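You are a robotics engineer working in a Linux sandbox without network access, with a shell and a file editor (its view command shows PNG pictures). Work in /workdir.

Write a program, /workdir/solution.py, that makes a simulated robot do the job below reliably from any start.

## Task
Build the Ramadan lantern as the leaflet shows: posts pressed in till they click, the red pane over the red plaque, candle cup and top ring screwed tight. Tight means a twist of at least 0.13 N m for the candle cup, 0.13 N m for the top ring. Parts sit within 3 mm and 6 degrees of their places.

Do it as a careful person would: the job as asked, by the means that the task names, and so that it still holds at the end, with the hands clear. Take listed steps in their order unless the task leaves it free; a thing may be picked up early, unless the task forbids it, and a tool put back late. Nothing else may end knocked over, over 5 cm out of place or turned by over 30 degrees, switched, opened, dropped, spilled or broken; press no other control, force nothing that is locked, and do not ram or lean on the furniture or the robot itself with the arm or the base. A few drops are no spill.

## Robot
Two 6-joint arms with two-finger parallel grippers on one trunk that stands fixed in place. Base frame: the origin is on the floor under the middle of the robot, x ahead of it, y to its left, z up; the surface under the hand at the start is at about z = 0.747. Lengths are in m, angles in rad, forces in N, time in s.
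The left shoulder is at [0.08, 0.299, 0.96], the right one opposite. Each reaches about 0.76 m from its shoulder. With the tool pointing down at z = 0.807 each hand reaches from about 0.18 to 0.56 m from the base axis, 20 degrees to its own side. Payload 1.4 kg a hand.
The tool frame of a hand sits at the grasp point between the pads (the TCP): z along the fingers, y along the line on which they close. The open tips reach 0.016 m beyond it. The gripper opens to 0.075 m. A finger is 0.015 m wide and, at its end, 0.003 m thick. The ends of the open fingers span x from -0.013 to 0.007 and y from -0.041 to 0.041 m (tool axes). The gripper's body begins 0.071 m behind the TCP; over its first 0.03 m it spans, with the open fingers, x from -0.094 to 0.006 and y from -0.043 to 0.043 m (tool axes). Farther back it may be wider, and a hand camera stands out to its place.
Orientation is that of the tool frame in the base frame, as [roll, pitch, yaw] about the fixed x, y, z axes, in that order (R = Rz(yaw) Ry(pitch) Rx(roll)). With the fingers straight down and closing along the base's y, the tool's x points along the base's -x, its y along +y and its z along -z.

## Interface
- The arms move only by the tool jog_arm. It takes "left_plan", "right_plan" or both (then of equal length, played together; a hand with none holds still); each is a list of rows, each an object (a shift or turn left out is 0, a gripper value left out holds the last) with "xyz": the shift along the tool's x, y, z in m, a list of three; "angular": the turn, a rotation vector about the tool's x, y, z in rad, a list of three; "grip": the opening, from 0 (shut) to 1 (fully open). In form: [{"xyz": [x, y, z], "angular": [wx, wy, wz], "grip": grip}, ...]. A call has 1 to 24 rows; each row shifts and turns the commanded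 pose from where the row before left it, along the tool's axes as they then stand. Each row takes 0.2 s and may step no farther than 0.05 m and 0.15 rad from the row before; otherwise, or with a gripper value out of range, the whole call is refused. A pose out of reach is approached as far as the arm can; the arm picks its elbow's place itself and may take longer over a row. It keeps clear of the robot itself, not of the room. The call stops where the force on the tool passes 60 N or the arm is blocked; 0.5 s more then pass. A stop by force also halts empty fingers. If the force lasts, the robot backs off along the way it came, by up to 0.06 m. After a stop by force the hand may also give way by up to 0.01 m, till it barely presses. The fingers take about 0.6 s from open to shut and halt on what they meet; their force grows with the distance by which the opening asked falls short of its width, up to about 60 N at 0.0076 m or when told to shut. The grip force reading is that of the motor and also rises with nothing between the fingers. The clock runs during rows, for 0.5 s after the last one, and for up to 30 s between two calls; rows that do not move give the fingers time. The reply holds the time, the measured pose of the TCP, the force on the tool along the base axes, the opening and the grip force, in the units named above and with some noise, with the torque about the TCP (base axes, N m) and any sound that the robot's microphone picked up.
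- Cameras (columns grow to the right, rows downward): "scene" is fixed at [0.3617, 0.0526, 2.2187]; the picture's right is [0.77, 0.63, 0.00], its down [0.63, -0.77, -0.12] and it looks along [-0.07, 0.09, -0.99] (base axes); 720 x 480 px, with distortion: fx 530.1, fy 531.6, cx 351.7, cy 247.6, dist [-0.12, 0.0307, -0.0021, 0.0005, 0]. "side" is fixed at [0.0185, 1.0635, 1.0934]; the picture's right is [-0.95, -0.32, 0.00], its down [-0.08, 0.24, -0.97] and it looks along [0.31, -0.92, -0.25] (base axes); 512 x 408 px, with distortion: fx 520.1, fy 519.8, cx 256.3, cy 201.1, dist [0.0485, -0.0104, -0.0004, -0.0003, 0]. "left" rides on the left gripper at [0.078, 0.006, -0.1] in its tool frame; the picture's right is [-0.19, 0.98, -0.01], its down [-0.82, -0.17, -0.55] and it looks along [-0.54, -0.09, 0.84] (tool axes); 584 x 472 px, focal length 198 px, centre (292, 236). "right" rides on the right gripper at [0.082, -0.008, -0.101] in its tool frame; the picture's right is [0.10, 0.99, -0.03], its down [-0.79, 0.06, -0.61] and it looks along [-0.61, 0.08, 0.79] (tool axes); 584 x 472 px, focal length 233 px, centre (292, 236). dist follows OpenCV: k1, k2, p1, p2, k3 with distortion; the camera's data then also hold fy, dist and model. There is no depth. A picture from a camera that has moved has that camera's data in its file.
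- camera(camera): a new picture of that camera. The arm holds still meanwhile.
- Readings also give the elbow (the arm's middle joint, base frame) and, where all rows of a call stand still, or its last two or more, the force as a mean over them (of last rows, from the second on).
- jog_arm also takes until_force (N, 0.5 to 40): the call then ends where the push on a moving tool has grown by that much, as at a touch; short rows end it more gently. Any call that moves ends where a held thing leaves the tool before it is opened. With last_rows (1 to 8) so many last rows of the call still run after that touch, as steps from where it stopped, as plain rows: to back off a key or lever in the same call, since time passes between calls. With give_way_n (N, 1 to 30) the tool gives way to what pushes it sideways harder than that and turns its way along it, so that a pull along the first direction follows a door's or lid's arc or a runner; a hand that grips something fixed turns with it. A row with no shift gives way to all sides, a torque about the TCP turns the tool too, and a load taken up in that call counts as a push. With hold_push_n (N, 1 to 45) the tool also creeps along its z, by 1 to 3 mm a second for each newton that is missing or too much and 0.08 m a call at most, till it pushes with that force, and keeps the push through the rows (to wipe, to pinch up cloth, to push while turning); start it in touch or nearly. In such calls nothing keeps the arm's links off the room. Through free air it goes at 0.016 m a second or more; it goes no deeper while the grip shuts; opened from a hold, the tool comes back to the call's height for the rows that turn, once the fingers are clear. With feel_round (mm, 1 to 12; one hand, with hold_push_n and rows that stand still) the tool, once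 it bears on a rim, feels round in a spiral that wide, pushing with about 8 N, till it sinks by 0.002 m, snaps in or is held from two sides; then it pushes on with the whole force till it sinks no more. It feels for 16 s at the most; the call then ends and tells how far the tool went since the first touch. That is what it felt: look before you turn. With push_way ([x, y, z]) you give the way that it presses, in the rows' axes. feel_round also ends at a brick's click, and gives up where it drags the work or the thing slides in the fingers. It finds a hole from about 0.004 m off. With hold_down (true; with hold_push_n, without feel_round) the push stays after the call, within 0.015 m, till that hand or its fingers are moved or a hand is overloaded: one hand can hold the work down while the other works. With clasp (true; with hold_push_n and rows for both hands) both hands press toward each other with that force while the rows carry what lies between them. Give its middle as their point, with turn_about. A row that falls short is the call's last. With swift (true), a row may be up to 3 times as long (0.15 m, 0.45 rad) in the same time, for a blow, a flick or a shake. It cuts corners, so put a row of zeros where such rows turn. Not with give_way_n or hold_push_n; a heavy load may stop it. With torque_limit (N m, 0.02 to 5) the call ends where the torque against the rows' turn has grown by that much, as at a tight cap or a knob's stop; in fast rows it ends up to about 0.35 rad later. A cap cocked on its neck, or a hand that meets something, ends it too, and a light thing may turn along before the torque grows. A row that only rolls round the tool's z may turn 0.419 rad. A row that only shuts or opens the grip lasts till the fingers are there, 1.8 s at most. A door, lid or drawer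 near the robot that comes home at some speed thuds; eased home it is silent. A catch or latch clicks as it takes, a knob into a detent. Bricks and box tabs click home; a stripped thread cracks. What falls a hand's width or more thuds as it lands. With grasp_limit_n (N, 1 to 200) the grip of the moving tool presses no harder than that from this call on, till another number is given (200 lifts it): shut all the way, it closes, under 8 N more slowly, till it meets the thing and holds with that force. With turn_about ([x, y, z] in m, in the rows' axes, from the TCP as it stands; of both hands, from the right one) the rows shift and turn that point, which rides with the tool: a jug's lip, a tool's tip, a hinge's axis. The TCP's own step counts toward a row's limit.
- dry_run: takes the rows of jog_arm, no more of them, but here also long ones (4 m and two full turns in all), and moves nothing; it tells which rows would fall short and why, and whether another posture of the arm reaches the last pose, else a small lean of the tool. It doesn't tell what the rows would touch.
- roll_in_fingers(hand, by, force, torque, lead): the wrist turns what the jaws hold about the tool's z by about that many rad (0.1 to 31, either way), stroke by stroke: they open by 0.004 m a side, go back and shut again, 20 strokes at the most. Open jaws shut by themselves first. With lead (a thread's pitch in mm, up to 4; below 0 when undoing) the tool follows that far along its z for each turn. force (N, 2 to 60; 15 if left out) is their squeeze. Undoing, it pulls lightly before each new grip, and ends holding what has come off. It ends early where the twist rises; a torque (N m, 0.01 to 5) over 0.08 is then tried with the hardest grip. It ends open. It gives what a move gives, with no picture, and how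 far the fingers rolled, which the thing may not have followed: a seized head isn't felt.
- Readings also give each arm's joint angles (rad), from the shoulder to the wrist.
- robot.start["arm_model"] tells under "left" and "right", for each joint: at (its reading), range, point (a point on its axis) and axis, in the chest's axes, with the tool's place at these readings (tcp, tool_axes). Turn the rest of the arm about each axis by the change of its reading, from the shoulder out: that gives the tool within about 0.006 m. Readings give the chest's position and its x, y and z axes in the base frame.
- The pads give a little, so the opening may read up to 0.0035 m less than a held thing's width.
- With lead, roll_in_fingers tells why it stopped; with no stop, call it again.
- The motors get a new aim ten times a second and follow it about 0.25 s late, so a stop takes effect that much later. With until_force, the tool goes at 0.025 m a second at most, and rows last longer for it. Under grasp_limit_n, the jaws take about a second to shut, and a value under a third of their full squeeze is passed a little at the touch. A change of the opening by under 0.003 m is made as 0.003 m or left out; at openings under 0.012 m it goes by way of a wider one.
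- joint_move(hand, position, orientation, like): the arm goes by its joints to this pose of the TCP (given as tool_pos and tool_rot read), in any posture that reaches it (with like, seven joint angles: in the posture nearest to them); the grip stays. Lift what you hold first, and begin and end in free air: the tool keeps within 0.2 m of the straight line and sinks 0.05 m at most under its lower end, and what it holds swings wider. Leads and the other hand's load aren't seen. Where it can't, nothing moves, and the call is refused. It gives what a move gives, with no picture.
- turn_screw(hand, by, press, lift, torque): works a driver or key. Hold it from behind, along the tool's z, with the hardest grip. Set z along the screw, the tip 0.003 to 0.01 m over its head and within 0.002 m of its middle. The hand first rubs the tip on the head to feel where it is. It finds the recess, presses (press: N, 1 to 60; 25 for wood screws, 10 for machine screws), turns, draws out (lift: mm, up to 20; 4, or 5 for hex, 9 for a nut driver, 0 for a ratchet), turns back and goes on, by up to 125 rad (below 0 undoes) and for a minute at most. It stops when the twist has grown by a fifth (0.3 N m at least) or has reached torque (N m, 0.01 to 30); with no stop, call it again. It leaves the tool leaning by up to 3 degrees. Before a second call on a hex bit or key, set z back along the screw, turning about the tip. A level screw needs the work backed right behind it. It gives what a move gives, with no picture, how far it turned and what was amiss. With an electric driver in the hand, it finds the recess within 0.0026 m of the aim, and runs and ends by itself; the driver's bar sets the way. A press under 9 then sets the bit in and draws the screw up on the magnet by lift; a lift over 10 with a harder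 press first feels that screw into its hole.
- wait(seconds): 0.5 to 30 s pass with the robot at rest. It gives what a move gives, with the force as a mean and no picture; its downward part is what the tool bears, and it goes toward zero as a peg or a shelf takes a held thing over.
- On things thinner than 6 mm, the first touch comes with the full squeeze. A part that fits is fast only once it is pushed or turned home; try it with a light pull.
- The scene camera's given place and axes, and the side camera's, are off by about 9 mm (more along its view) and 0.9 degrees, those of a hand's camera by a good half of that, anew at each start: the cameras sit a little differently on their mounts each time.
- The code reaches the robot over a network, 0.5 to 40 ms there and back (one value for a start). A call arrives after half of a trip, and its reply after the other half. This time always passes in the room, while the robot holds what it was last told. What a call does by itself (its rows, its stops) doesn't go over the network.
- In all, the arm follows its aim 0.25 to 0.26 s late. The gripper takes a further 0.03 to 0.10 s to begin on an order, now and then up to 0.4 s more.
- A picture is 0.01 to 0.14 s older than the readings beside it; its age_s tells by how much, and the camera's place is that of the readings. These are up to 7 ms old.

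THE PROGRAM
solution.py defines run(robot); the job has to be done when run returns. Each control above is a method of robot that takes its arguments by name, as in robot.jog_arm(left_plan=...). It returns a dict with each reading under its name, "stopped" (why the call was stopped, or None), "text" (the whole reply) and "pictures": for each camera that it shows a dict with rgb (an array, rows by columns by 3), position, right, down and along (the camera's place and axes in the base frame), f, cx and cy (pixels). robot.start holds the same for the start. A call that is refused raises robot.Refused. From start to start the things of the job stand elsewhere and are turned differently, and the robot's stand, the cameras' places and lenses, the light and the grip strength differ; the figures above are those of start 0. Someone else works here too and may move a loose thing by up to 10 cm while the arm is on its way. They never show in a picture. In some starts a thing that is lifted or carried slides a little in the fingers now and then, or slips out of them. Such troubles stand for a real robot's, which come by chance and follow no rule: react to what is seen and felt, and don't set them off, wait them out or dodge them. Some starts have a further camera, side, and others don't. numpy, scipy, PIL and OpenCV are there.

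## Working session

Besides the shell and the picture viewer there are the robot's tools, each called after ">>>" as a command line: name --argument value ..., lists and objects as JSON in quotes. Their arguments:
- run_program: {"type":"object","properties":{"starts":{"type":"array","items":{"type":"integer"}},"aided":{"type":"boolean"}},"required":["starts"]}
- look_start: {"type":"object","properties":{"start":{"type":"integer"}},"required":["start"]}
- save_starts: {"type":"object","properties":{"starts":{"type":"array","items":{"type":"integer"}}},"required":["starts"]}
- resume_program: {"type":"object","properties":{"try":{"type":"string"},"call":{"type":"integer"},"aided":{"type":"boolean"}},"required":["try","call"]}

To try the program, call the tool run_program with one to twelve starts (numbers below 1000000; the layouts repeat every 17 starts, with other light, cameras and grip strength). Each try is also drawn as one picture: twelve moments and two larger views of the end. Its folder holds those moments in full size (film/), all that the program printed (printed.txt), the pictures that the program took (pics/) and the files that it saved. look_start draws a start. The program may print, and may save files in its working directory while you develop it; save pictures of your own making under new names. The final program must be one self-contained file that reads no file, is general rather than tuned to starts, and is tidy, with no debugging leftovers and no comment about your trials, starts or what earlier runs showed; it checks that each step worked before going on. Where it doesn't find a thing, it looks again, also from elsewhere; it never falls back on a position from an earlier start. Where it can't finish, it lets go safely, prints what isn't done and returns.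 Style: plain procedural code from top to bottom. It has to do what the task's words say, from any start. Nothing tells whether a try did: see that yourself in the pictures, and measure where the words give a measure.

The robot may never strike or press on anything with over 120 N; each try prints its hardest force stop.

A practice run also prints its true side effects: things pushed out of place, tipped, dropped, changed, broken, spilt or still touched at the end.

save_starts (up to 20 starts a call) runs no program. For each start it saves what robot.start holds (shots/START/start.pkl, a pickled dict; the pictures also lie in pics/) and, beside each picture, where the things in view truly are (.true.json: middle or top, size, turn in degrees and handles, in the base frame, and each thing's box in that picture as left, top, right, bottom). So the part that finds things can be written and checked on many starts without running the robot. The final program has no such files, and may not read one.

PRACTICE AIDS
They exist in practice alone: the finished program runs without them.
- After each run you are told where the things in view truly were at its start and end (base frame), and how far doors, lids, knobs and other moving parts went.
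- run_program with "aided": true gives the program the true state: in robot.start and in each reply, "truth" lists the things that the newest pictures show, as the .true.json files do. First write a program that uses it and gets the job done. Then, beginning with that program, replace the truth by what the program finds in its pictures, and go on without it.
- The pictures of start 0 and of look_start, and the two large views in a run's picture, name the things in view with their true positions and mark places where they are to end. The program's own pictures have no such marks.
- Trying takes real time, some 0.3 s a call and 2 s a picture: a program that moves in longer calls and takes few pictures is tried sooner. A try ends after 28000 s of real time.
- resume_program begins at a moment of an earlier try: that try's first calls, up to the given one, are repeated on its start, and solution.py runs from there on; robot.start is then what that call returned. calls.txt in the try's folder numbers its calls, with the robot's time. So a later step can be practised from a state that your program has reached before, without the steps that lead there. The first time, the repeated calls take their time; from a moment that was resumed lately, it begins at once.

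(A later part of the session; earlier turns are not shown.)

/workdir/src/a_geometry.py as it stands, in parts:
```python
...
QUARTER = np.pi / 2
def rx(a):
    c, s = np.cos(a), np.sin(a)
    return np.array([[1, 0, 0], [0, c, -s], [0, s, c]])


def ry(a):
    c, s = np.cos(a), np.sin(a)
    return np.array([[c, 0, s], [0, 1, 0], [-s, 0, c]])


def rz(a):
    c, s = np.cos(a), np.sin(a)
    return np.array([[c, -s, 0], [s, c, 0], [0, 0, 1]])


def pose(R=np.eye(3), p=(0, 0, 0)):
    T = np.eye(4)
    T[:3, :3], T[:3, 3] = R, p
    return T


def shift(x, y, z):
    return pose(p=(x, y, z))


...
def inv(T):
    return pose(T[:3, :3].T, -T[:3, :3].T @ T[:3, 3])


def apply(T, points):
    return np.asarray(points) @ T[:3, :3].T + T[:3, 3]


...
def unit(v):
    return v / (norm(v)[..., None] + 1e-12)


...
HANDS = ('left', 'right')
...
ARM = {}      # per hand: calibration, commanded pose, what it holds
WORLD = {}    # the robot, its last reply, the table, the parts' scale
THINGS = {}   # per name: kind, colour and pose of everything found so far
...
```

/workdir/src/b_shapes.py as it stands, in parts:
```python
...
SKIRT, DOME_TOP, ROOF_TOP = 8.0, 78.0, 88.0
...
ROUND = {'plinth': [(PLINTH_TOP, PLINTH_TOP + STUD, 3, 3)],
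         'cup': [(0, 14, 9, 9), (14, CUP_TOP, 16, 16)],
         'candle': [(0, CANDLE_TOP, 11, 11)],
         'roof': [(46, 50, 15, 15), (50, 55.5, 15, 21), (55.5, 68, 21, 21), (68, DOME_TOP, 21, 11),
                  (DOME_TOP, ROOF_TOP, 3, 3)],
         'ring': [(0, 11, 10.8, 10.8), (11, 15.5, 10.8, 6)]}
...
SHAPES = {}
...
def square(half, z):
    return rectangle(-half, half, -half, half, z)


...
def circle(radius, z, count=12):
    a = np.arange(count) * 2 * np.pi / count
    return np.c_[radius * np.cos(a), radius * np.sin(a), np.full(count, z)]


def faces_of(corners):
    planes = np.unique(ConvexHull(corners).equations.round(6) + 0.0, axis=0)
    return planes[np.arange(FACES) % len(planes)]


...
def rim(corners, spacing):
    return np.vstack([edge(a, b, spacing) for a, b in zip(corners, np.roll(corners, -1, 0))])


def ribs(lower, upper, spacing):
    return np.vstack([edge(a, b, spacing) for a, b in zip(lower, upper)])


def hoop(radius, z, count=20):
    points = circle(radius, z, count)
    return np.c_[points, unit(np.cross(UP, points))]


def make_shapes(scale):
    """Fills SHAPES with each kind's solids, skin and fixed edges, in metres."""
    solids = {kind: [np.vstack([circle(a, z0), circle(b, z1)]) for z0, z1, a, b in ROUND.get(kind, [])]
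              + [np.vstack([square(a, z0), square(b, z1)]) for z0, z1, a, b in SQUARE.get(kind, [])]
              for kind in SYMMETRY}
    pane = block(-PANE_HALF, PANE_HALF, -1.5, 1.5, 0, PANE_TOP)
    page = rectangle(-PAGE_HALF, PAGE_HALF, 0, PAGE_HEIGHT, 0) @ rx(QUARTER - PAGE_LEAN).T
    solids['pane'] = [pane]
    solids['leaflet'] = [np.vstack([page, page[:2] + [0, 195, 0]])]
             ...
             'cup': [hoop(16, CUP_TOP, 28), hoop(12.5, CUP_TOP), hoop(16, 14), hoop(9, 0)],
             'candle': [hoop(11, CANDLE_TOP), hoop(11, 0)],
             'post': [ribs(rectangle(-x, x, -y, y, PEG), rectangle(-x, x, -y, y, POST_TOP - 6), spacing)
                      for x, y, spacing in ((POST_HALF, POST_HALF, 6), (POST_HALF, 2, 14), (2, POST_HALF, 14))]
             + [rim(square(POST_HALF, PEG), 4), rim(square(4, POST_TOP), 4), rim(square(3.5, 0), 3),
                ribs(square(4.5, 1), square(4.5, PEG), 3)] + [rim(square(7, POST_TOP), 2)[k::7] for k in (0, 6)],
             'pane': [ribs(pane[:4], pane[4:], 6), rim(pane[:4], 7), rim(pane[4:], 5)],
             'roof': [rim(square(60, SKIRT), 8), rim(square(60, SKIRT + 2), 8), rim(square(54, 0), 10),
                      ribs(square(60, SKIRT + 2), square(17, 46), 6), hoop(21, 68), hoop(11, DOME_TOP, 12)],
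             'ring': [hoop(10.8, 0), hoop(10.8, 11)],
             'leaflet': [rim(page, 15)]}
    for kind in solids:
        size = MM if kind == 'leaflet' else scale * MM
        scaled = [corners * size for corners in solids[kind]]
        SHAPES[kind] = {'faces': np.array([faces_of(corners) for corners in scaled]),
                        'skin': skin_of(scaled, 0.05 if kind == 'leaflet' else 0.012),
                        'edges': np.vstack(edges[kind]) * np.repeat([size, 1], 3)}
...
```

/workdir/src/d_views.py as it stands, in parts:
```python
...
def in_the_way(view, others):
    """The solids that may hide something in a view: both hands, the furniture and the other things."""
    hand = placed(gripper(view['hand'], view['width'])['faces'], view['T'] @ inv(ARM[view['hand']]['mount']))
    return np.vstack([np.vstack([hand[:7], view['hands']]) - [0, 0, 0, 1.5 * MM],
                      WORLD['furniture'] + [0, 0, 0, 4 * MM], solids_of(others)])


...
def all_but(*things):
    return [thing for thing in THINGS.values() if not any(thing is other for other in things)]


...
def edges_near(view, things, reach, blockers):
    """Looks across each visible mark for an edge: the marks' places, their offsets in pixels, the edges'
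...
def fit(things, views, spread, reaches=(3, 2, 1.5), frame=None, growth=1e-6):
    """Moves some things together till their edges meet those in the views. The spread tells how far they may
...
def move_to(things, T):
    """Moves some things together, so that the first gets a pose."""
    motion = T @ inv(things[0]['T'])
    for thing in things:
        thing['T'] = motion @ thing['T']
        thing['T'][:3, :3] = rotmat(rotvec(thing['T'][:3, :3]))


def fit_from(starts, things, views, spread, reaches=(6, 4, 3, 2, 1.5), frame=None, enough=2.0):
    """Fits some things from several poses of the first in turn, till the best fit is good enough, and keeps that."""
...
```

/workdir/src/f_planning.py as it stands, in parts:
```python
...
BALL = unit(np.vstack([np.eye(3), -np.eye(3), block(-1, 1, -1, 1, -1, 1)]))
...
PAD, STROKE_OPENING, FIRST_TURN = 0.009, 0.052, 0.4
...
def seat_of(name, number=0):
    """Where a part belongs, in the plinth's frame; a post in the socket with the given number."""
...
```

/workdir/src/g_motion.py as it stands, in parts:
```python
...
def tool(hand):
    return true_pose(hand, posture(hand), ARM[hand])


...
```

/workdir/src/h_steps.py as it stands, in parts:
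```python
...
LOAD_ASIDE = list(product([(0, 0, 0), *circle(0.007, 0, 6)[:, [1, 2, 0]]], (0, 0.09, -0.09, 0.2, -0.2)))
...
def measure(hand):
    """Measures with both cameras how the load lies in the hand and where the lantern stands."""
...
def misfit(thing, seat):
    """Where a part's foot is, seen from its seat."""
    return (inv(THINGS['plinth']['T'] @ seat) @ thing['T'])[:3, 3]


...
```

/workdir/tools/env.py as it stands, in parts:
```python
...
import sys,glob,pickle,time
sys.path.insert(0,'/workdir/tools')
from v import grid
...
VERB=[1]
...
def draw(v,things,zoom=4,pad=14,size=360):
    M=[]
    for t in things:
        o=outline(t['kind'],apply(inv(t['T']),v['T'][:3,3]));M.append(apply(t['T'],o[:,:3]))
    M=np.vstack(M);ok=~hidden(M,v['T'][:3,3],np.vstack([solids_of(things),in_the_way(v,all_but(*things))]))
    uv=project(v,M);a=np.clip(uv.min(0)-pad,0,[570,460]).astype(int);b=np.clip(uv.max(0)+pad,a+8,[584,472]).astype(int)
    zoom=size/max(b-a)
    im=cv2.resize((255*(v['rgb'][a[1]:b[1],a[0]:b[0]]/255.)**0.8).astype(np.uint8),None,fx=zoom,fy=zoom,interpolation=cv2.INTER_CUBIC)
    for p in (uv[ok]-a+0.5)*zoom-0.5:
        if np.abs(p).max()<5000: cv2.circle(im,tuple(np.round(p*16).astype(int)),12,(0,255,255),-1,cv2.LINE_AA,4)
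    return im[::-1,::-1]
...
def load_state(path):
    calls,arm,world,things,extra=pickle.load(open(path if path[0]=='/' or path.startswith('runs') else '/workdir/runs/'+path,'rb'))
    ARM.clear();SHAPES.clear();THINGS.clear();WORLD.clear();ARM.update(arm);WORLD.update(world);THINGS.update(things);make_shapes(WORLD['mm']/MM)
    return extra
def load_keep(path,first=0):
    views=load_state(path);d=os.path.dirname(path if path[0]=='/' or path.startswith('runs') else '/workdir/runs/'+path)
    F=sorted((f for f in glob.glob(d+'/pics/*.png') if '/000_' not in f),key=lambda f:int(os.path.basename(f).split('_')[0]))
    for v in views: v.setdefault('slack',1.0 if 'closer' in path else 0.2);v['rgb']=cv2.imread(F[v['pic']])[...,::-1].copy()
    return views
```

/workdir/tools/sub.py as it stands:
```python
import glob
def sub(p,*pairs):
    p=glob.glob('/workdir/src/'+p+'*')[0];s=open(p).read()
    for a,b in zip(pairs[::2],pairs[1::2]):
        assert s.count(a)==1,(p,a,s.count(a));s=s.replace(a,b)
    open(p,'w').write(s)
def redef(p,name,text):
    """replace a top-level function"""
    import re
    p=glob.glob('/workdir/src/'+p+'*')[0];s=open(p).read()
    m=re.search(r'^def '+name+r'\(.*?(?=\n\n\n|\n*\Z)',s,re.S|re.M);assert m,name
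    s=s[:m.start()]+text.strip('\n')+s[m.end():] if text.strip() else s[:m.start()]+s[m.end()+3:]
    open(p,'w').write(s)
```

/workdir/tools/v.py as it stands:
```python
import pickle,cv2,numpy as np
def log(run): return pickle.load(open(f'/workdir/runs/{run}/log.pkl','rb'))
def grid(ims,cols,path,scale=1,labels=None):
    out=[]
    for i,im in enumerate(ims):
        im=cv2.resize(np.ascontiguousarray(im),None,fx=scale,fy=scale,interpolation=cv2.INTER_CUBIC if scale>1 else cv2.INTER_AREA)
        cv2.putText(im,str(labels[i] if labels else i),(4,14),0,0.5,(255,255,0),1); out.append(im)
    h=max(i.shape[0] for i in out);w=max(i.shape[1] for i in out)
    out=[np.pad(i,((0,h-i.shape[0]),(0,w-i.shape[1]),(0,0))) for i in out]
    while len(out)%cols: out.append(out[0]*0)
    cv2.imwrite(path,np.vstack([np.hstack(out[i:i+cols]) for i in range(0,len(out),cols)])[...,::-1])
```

View /workdir/view/a.png

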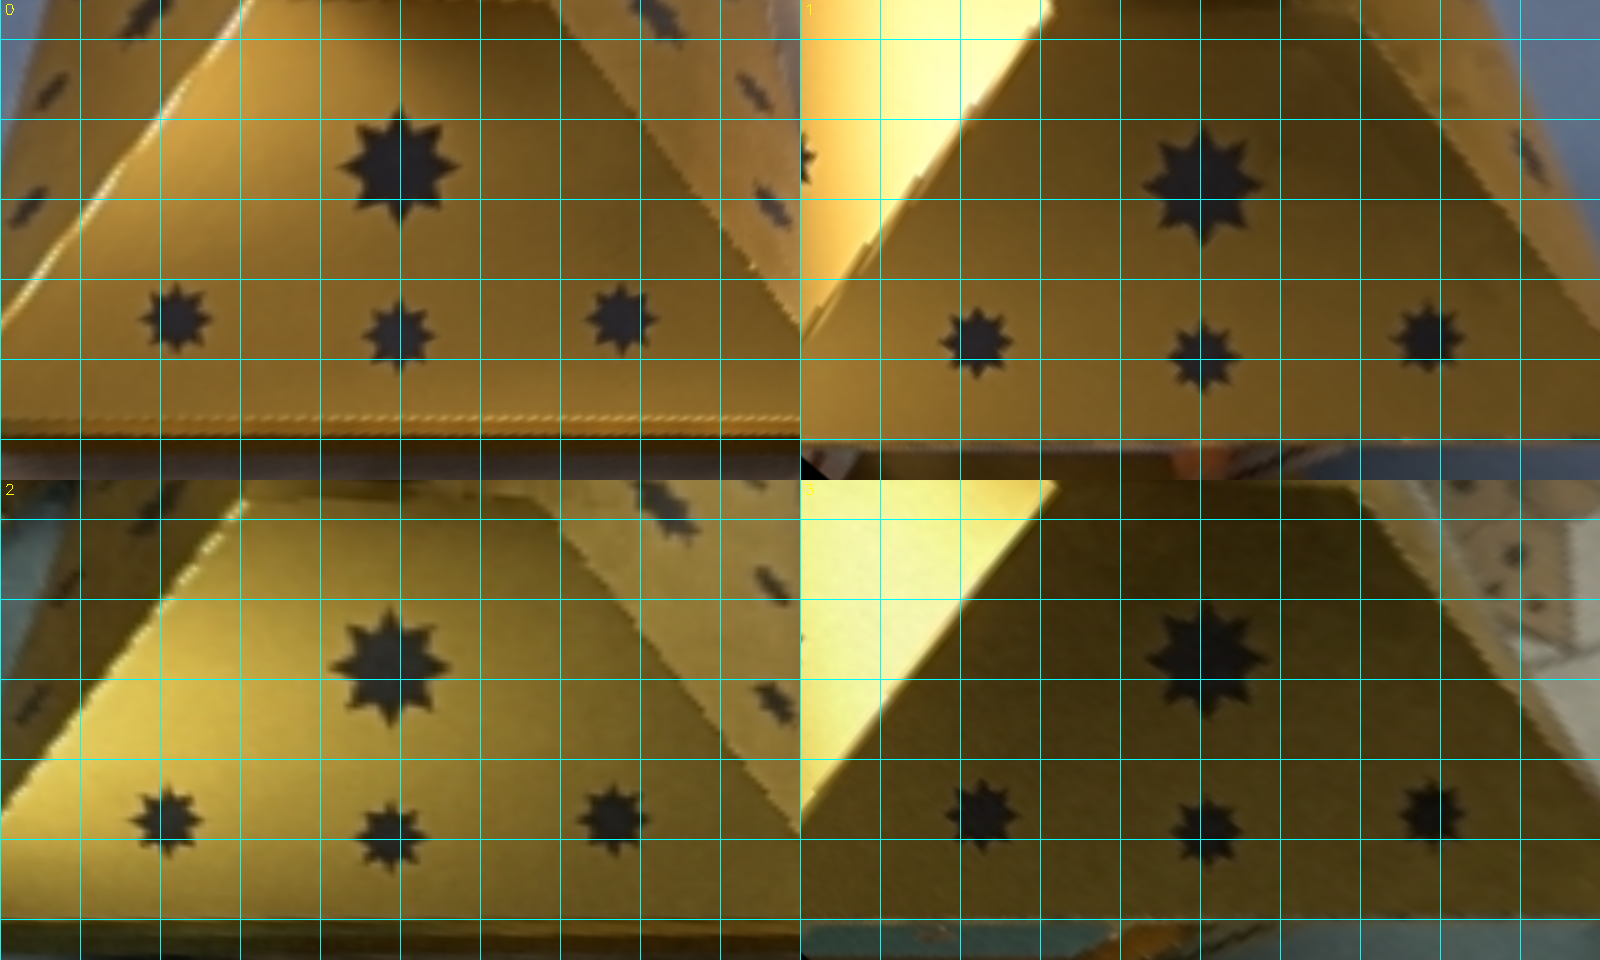

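```bash
cd /workdir && cat > tools/t6.py <<'EOF'
"""refit saved measure views"""
exec(open('/workdir/tools/env.py').read())
VERB[0]=0
ims=[]
for f in sorted(glob.glob(f'runs/{sys.argv[1]}*/keep_*measure.pkl')):
    load_state(f)
    hand=[h for h in HANDS if ARM[h]['load']][0]
    if ARM[hand]['load']['kind'] not in sys.argv[2:]: continue
    views=load_keep(f);thing=ARM[hand]['load'];out=[]
    for v in views:
        before=THINGS['plinth']['T'];s=fit_from([shift(*d)@before for d in [(0,0,0),*circle(0.003,0,4)]],WORLD['built'],[v],(4,4,2,0.4,0.4,3));D=before@inv(THINGS['plinth']['T']);v['T']=D@v['T'];move_to(WORLD['built'],before)
        out+=[round(s,2),(apply(D,thing['T'][:3,3])-thing['T'][:3,3])*1000]
    pads=tool(hand)@shift(0,0,PAD);b=thing['T']
    starts = [pads @ pose(ry(turn), aside) @ inv(pads) @ thing['T'] for aside, turn in LOAD_ASIDE]
    s=fit_from(starts,[thing],views,(2,1.5,2,1.2,3,1.2),frame=pads,enough=0.7)
    print(f[5:26],*out,'held',round(s,2),WORLD['tries'],(thing['T']-b)[:3,3]*1000,misfit(thing,seat_of(thing['name']))*1000,np.degrees(thing['T'][:2,2]))
    ims+=[draw(v,[thing],size=300) for v in views]
grid(ims[:24],6,'view/a.png')
EOF
python3 tools/t6.py 029 roof ring; python3 - <<'EOF'
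import sys;sys.path.insert(0,'/workdir/tools')
from sub import *
sub('b_','''def make_shapes(scale):''','''def roof_stars():
    """Marks on the dark stars of the roof's four slopes."""
    star = circle(1, 0, 16) * np.tile([[1], [0.55]], (8, 1))
    marks = np.vstack([rim(radius * star + [x, y, 0], 9)[::3] for x, y, radius in ((0, 31.7, 8), (-28, 12.4, 5), (28, 12.4, 5))])
    marks = marks.reshape(-1, 2, 3) @ rx(np.arctan2(36, 43)).T + [[0, -60, SKIRT + 2], [0, 0, 0]]
    return np.vstack([(marks @ rz(k * QUARTER).T).reshape(-1, 6) for k in range(4)])


def make_shapes(scale):''',
"hoop(21, 68), hoop(11, DOME_TOP, 12)],","hoop(21, 68), hoop(11, DOME_TOP, 12), roof_stars()],")
EOF
python3 tools/t6.py 029 roof ring
```

```text
029_start19/keep_0747 0.84 [ 0.08 -0.04 -0.01] 0.77 [-0.31 -0.24 -0.14] held 0.68 3 [ 0.77 -0.16 -0.55] [-0.61  0.2  27.06] [-0.12  1.14]
029_start19/keep_0752 0.87 [ 0.08 -0.24  0.23] 0.74 [-0.12  0.02 -0.21] held 0.75 0 [-0.05  0.11  0.06] [-0.07 -0.49 12.18] [0.53 0.44]
029_start19/keep_0756 0.86 [ 0.01 -0.02 -0.  ] 0.75 [-0.15 -0.07  0.07] held 0.74 0 [-0.04 -0.21 -0.08] [0.04 0.48 5.23] [-0.01  0.34]
029_start19/keep_0788 0.7 [ 0.03 -0.12  0.06] 0.62 [ 0.56 -0.38  0.07] held 0.57 34 [ 3.38 -2.09  1.06] [ 4.86  3.84 28.73] [-4.21  7.11]
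029_start19/keep_0793 0.71 [ 0.05 -0.14 -0.01] 0.69 [-1.44  0.59  0.32] held 0.56 34 [-2.75  2.3   0.26] [ 0.6   3.92 16.68] [-9.21  4.75]
029_start19/keep_0800 0.73 [-0.03  0.12 -0.03] 0.68 [0.03 0.01 0.01] held 0.61 8 [ 1.28 -3.8   0.11] [ 0.44 -8.35 10.71] [3.59 3.73]
029_start19/keep_0803 0.69 [ 0.06  0.01 -0.02] 0.64 [-0.73  0.25  0.11] held 0.64 6 [ 1.12 -3.32  0.32] [ 3.43 -4.24 14.1 ] [1.32 3.51]
029_start19/keep_0812 0.68 [-0.26  0.17 -0.03] 0.65 [ 0.29 -0.44 -0.19] held 0.69 1 [ 0.35 -1.65  0.18] [ 1.77 -2.17  9.34] [1.07 1.65]
029_start19/keep_0815 0.72 [ 0.07 -0.17  0.01] 0.64 [ 0.37 -0.46 -0.17] held 0.7 1 [ 0.31 -0.82  0.32] [ 1.04  0.22 13.19] [0.44 1.29]
029_start19/keep_0820 0.68 [ 0.17 -0.31  0.12] 0.64 [-0.18  0.11  0.13] held 0.65 5 [ 0.27 -0.43  0.44] [ 0.95 -1.24  7.93] [-3.88  3.7 ]
029_start34/keep_0813 0.8 [-0.04  0.15  0.09] 0.84 [-0.04 -0.06 -0.11] held 0.67 3 [ 0.09 -0.05  0.02] [ 0.37  0.89 22.17] [0.86 1.14]
029_start34/keep_0819 0.78 [-0.02  0.03  0.  ] 0.82 [-0.02 -0.03 -0.1 ] held 0.67 3 [ 0.17  0.15 -0.11] [-0.64  0.25 12.92] [ 0.3  -0.08]
029_start34/keep_0829 0.84 [ 0.07 -0.14 -0.02] 0.84 [0.03 0.05 0.09] held 0.67 3 [-0.27  0.09  0.11] [-0.37 -0.09  5.58] [-0.16 -0.2 ]
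029_start34/keep_0832 0.85 [-0.06 -0.09 -0.08] 0.85 [0.12 0.08 0.04] held 0.69 2 [-0.04  0.08 -0.01] [ 0.71 -0.33 12.12] [0.05 0.04]
029_start34/keep_0842 0.82 [-0.05  0.13  0.03] 0.84 [-0.02 -0.01  0.02] held 0.65 5 [ 0.2  -0.02  0.23] [-0.2   0.42  3.83] [-0.26 -0.17]
029_start34/keep_0897 0.72 [0.02 0.1  0.01] 0.55 [ 0.27 -0.31 -0.08] held 0.59 10 [0.02 0.69 0.47] [-1.43 -4.05 29.57] [-9.43 13.14]
029_start34/keep_0904 0.71 [-0.03 -0.06 -0.03] 0.67 [ 0.02  0.   -0.  ] held 0.64 5 [ 0.89 -2.52  0.22] [ 2.02  2.9  14.56] [0.5  5.14]
029_start34/keep_0914 0.73 [ 0.04 -0.25 -0.01] 0.63 [ 0.16 -0.24 -0.1 ] held 0.58 20 [-0.16 -0.68  0.34] [ 1.06 -0.19  7.22] [-3.74  4.42]
029_start19/keep_0747 0.84 [ 0.08 -0.04 -0.01] 0.77 [-0.31 -0.24 -0.14] held 0.71 0 [ 0.35 -0.19  0.32] [-1.02  0.13 27.93] [0.16 0.87]
029_start19/keep_0752 0.87 [ 0.08 -0.24  0.23] 0.74 [-0.12  0.02 -0.21] held 0.71 0 [0.12 0.39 0.6 ] [ 0.06 -0.19 12.72] [0.42 0.07]
029_start19/keep_0756 0.86 [ 0.01 -0.02 -0.  ] 0.75 [-0.15 -0.07  0.07] held 0.75 0 [-0.09 -0.01  0.69] [-0.04  0.67  6.  ] [0.69 0.08]
029_start19/keep_0788 0.6 [ 0.88 -2.34  0.25] 0.64 [-3.13  1.8  -0.11] held 0.56 34 [ 4.2  -4.27  2.24] [ 5.93  1.77 29.91] [-5.26  8.55]
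029_start19/keep_0793 0.57 [ 0.83 -2.63 -0.09] 0.6 [-0.7  -0.15 -0.34] held 0.56 34 [-0.17 -1.79  0.01] [ 3.58  0.11 16.49] [-10.35   8.05]
029_start19/keep_0800 0.64 [ 0.77 -2.56 -0.07] 0.65 [ 0.26 -0.07 -0.17] held 0.62 7 [ 1.81 -5.47  0.16] [ 1.12 -9.96 10.79] [6.   3.25]
029_start19/keep_0803 0.6 [ 0.   -0.81 -1.2 ] 0.69 [-0.7   0.46 -0.04] held 0.68 2 [-0.4  -2.29 -0.23] [ 1.83 -3.36 13.53] [2.28 3.7 ]
029_start19/keep_0812 0.63 [ 0.31 -1.64 -0.07] 0.62 [-2.59  1.33 -0.86] held 0.71 1 [ 0.44 -2.65 -0.25] [ 1.95 -3.16  8.89] [0.78 2.87]
029_start19/keep_0815 0.59 [ 0.94 -2.43  0.11] 0.65 [-2.54  1.44 -0.61] held 0.7 1 [ 0.7  -1.66  0.14] [ 1.52 -0.57 13.  ] [-0.18  1.79]
029_start19/keep_0820 0.59 [ 0.7  -2.19  0.06] 0.66 [ 0.11  0.13 -0.14] held 0.67 3 [ 0.49 -1.18  0.27] [ 1.24 -1.96  7.77] [-1.37  2.41]
029_start34/keep_0813 0.8 [-0.04  0.15  0.09] 0.84 [-0.04 -0.06 -0.11] held 0.7 1 [0.09 0.03 0.22] [ 0.45  0.88 22.38] [1.1  1.27]
029_start34/keep_0819 0.78 [-0.02  0.03  0.  ] 0.82 [-0.02 -0.03 -0.1 ] held 0.69 2 [0.27 0.36 0.07] [-0.44  0.13 13.1 ] [ 0.3 -0. ]
029_start34/keep_0829 0.84 [ 0.07 -0.14 -0.02] 0.84 [0.03 0.05 0.09] held 0.7 1 [0.04 0.42 0.38] [-0.07 -0.43  5.86] [ 0.19 -0.25]
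029_start34/keep_0832 0.85 [-0.06 -0.09 -0.08] 0.85 [0.12 0.08 0.04] held 0.66 4 [0.39 0.74 0.86] [ 1.33 -0.82 13.  ] [ 0.17 -0.91]
029_start34/keep_0842 0.82 [-0.05  0.13  0.03] 0.84 [-0.02 -0.01  0.02] held 0.67 3 [0.14 0.2  0.67] [0.02 0.46 4.27] [ 0.1  -0.52]
029_start34/keep_0897 0.6 [-0.07  0.07 -0.07] 0.52 [-3.01  1.48 -0.98] held 0.58 34 [-0.15  1.31  0.44] [-0.8  -3.92 29.53] [-10.29  12.78]
029_start34/keep_0904 0.58 [-0.11  0.06 -0.12] 0.55 [ 0.31 -0.03 -0.01] held 0.64 5 [ 0.76 -2.34  0.16] [ 2.21  3.01 14.5 ] [0.9  5.19]
029_start34/keep_0914 0.63 [ 0.58 -1.7  -0.98] 0.55 [ 0.19 -0.29 -0.12] held 0.67 3 [ 0.39 -1.58 -0.24] [ 0.12 -0.67  6.64] [0.73 2.23]
```

View /workdir/view/a.png

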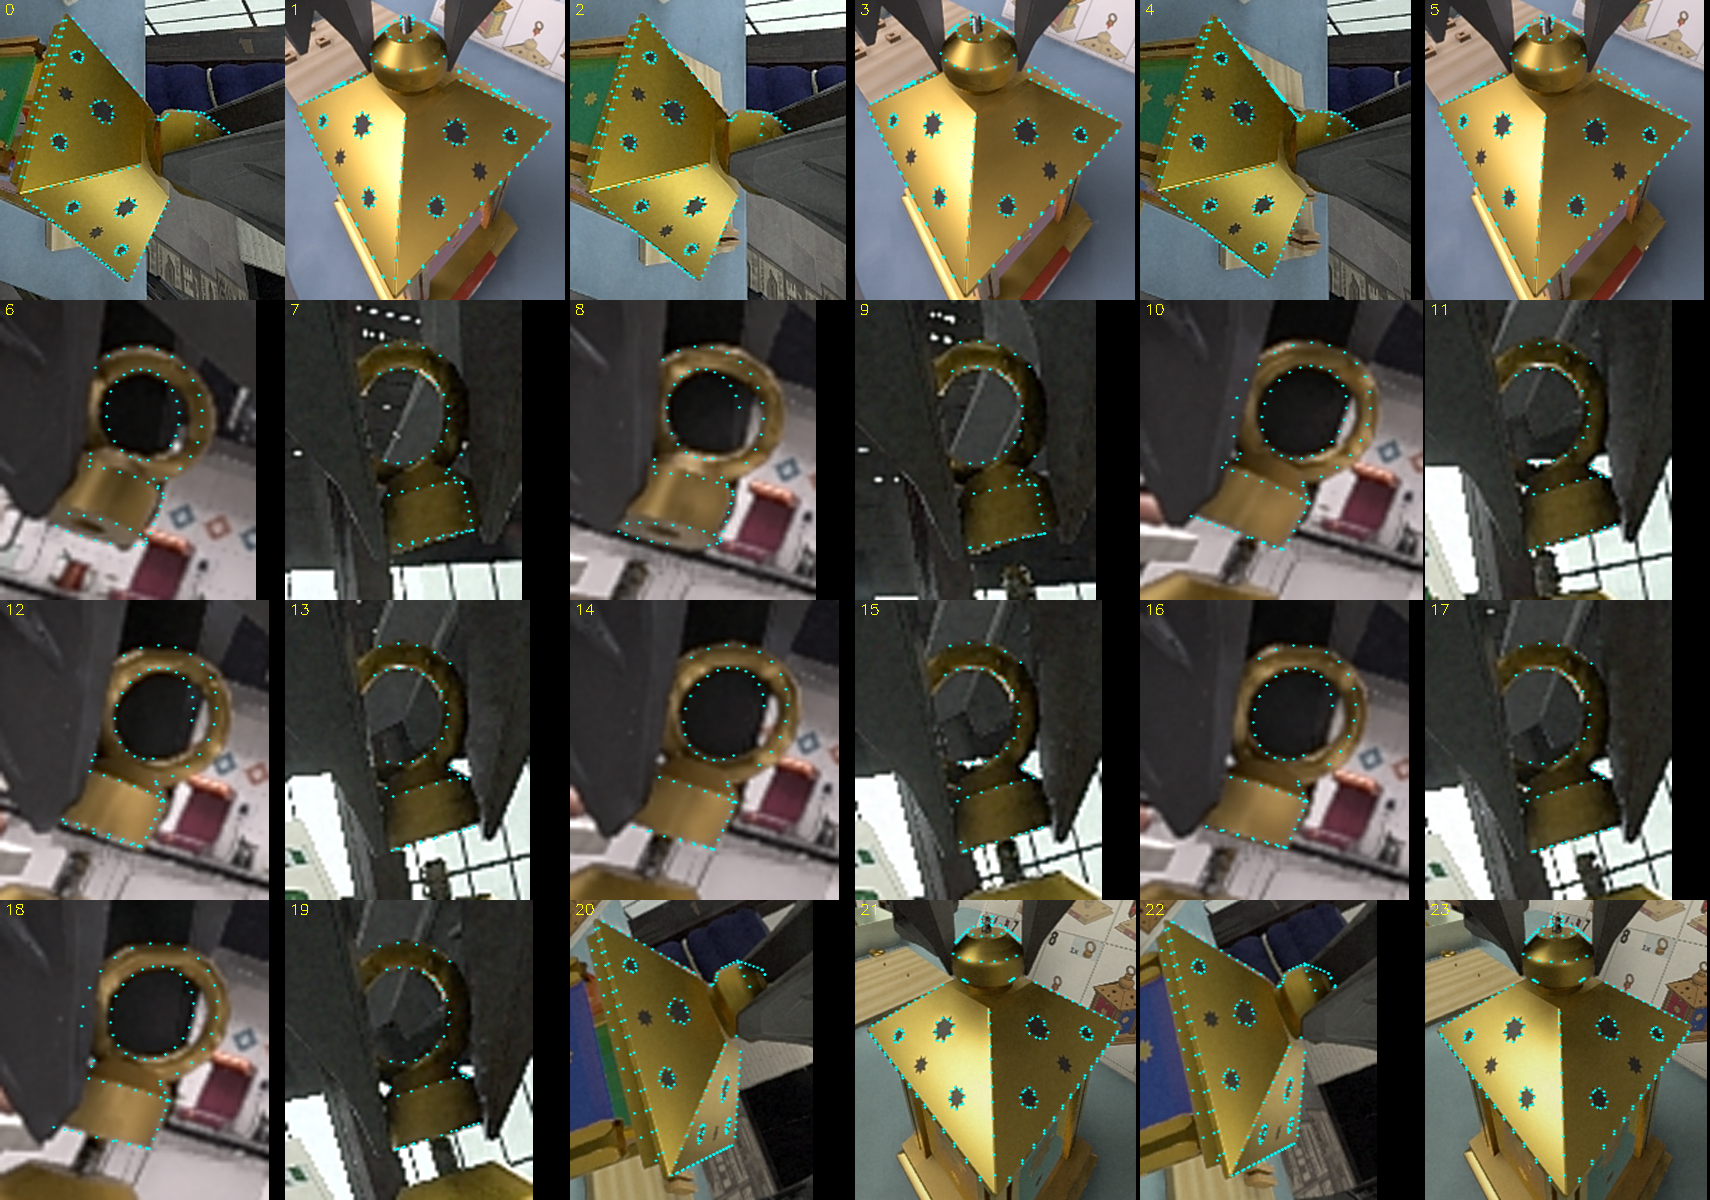

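```bash
cd /workdir && cat > tools/t7.py <<'EOF'
exec(open('/workdir/tools/env.py').read())
VERB[0]=0
sets=[]
F=sorted(glob.glob('runs/029*/keep_*roof.pkl')+glob.glob('runs/029*/keep_*seatedring.pkl'))+['runs/029_start19/keep_%s.pkl'%k for k in ('0788_measure','0747_measure','0833_stud','0849_stud')]+['runs/029_start34/keep_%s.pkl'%k for k in ('0897_measure','0813_measure')]+sorted(glob.glob('runs/029_start34/keep_*stud.pkl'))[-2:]
for f in F:
    views=load_keep(f)
    if len(views)==2: print(f,np.degrees(np.arccos(np.prod([unit(v['T'][:3,3]-THINGS['ring']['T'][:3,3]) for v in views],0).sum())))
    for v in views:
        th=THINGS['roof'];T0=th['T'];s=fit_from([shift(*d)@T0 for d in [(0,0,0),*BALL[:6]*0.003]],[th],[v],(4,4,4,2,2,3));sets.append([v,in_the_way(v,all_but(th)),th['T'],WORLD['mm']]);th['T']=T0
names='eave0 eave1 top tophalf neck neckr d0 d1 dr dtop dtopr stud sy sr sx2 sy2 sr2 inner skirt'.split()
x=np.array([8,10,46,17,50,15,55.5,68,21,78,11,88,31.7,8,28,12.4,5,5.5,54.])
def setp(x):
    e0,e1,top,th,nk,nr,d0,d1,dr,dt,dtr,st,sy,sr,sx2,sy2,sr2,inner,sk=x
    ROUND['roof']=[(top,nk,nr,nr),(nk,d0,nr,dr),(d0,d1,dr,dr),(d1,dt,dr,dtr),(dt,st,3,3)]
    SQ=[(0,e0,sk,sk),(e0,e1,60,60),(e1,top,60,th)]
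    solids=[np.vstack([circle(a, z0), circle(b, z1)]) for z0, z1, a, b in ROUND['roof']]+[np.vstack([square(a, z0), square(b, z1)]) for z0, z1, a, b in SQ]
    star = circle(1, 0, 16) * np.tile([[1], [inner/10]], (8, 1))
    marks = np.vstack([rim(radius * star + [a, y, 0], 9)[::3] for a, y, radius in ((0, sy, sr), (-sx2, sy2, sr2), (sx2, sy2, sr2))])
    marks = marks.reshape(-1, 2, 3) @ rx(np.arctan2(top-e1, 60-th)).T + [[0, -60, e1], [0, 0, 0]]
    stars=np.vstack([(marks @ rz(k * QUARTER).T).reshape(-1, 6) for k in range(4)])
    E=np.vstack([rim(square(60, e0), 8), rim(square(60, e1), 8), rim(square(sk, 0), 10),ribs(square(60, e1), square(th, top), 6),rim(square(th,top),6), hoop(dr, d1), hoop(dtr, dt, 12),stars])
    return np.array([faces_of(c) for c in solids]),E
def score(x,show=False,keep=False):
    Fa,E=setp(x);tot=0;ims=[]
    for S in sets:
        v,blk,T,mm=S;WORLD['mm']=mm;SHAPES['roof'].update(faces=Fa*[1,1,1,mm],edges=E*np.repeat([mm,1],3))
        th={'kind':'roof','T':T};globals()['in_the_way']=lambda *a:blk
        s=fit([th],[v],(4,4,4,3,3,3),(3,2) if keep else (2,))[0]
        p,o,stg,_,_=edges_near(v,[th],2,blk);r=(stg*np.exp(-(o/0.8)**2)).mean();tot+=r
        if keep: S[2]=th['T']
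        if show: print(round(s,2),end=' ');ims+=[draw(v,[th],size=380,pad=5)]
    if show: grid(ims,5,'view/a.png')
    return tot/len(sets)
b=score(x,keep=True);print(b)
for step in (1,0.5,0.5,0.25,0.25):
    for i in range(len(x)):
        for d in (step,-step):
            y=x.copy();y[i]+=d;s=score(y)
            if s>b: x=y;score(x,keep=True);b=score(x);break
    print(round(b,3),dict(zip(names,x.tolist())),flush=True)
score(x,True)
EOF
time python3 tools/t7.py
```

```text
runs/029_start19/keep_0761_seatedroof.pkl 27.561269730120937
runs/029_start19/keep_0826_seatedring.pkl 158.11404743575926
runs/029_start34/keep_0847_seatedroof.pkl 12.621809768583017
runs/029_start34/keep_0920_seatedring.pkl 158.82385824469998
runs/029_start19/keep_0788_measure.pkl 144.69901894770248
runs/029_start19/keep_0747_measure.pkl 27.837408351401926
runs/029_start34/keep_0897_measure.pkl 144.23292393078168
runs/029_start34/keep_0813_measure.pkl 13.267122194310977
0.5698438512767248
0.598 {'eave0': 8.0, 'eave1': 10.0, 'top': 46.0, 'tophalf': 17.0, 'neck': 50.0, 'neckr': 15.0, 'd0': 54.5, 'd1': 67.0, 'dr': 21.0, 'dtop': 77.0, 'dtopr': 10.0, 'stud': 87.0, 'sy': 31.7, 'sr': 9.0, 'sx2': 28.0, 'sy2': 12.4, 'sr2': 5.0, 'inner': 5.5, 'skirt': 53.0}
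0.639 {'eave0': 7.5, 'eave1': 10.5, 'top': 46.0, 'tophalf': 17.0, 'neck': 50.5, 'neckr': 15.0, 'd0': 54.0, 'd1': 66.5, 'dr': 21.0, 'dtop': 77.0, 'dtopr': 10.5, 'stud': 86.5, 'sy': 31.7, 'sr': 8.5, 'sx2': 28.5, 'sy2': 12.4, 'sr2': 5.5, 'inner': 5.5, 'skirt': 52.5}
0.649 {'eave0': 7.0, 'eave1': 10.5, 'top': 46.0, 'tophalf': 17.0, 'neck': 51.0, 'neckr': 15.5, 'd0': 53.5, 'd1': 66.5, 'dr': 21.0, 'dtop': 77.0, 'dtopr': 11.0, 'stud': 86.5, 'sy': 31.7, 'sr': 8.5, 'sx2': 28.5, 'sy2': 12.4, 'sr2': 5.5, 'inner': 5.5, 'skirt': 52.5}
0.668 {'eave0': 6.75, 'eave1': 10.5, 'top': 46.0, 'tophalf': 17.0, 'neck': 50.75, 'neckr': 15.75, 'd0': 53.5, 'd1': 66.25, 'dr': 21.25, 'dtop': 76.75, 'dtopr': 11.0, 'stud': 86.5, 'sy': 31.7, 'sr': 8.5, 'sx2': 28.25, 'sy2': 12.4, 'sr2': 5.5, 'inner': 5.75, 'skirt': 52.75}
0.676 {'eave0': 6.75, 'eave1': 10.5, 'top': 46.0, 'tophalf': 17.0, 'neck': 51.0, 'neckr': 15.75, 'd0': 53.5, 'd1': 66.0, 'dr': 21.25, 'dtop': 76.5, 'dtopr': 11.25, 'stud': 86.25, 'sy': 31.7, 'sr': 8.5, 'sx2': 28.25, 'sy2': 12.4, 'sr2': 5.25, 'inner': 5.75, 'skirt': 52.75}
0.77 0.74 0.46 0.83 0.73 0.69 0.79 0.65 0.63 0.75 0.69 0.69 0.69 0.77 0.69 0.74 0.79 0.77 0.73 0.75 0.57 0.71 0.7 0.82 0.71 0.72 
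real	1m31.200s
user	1m9.823s
sys	0m21.355s
```

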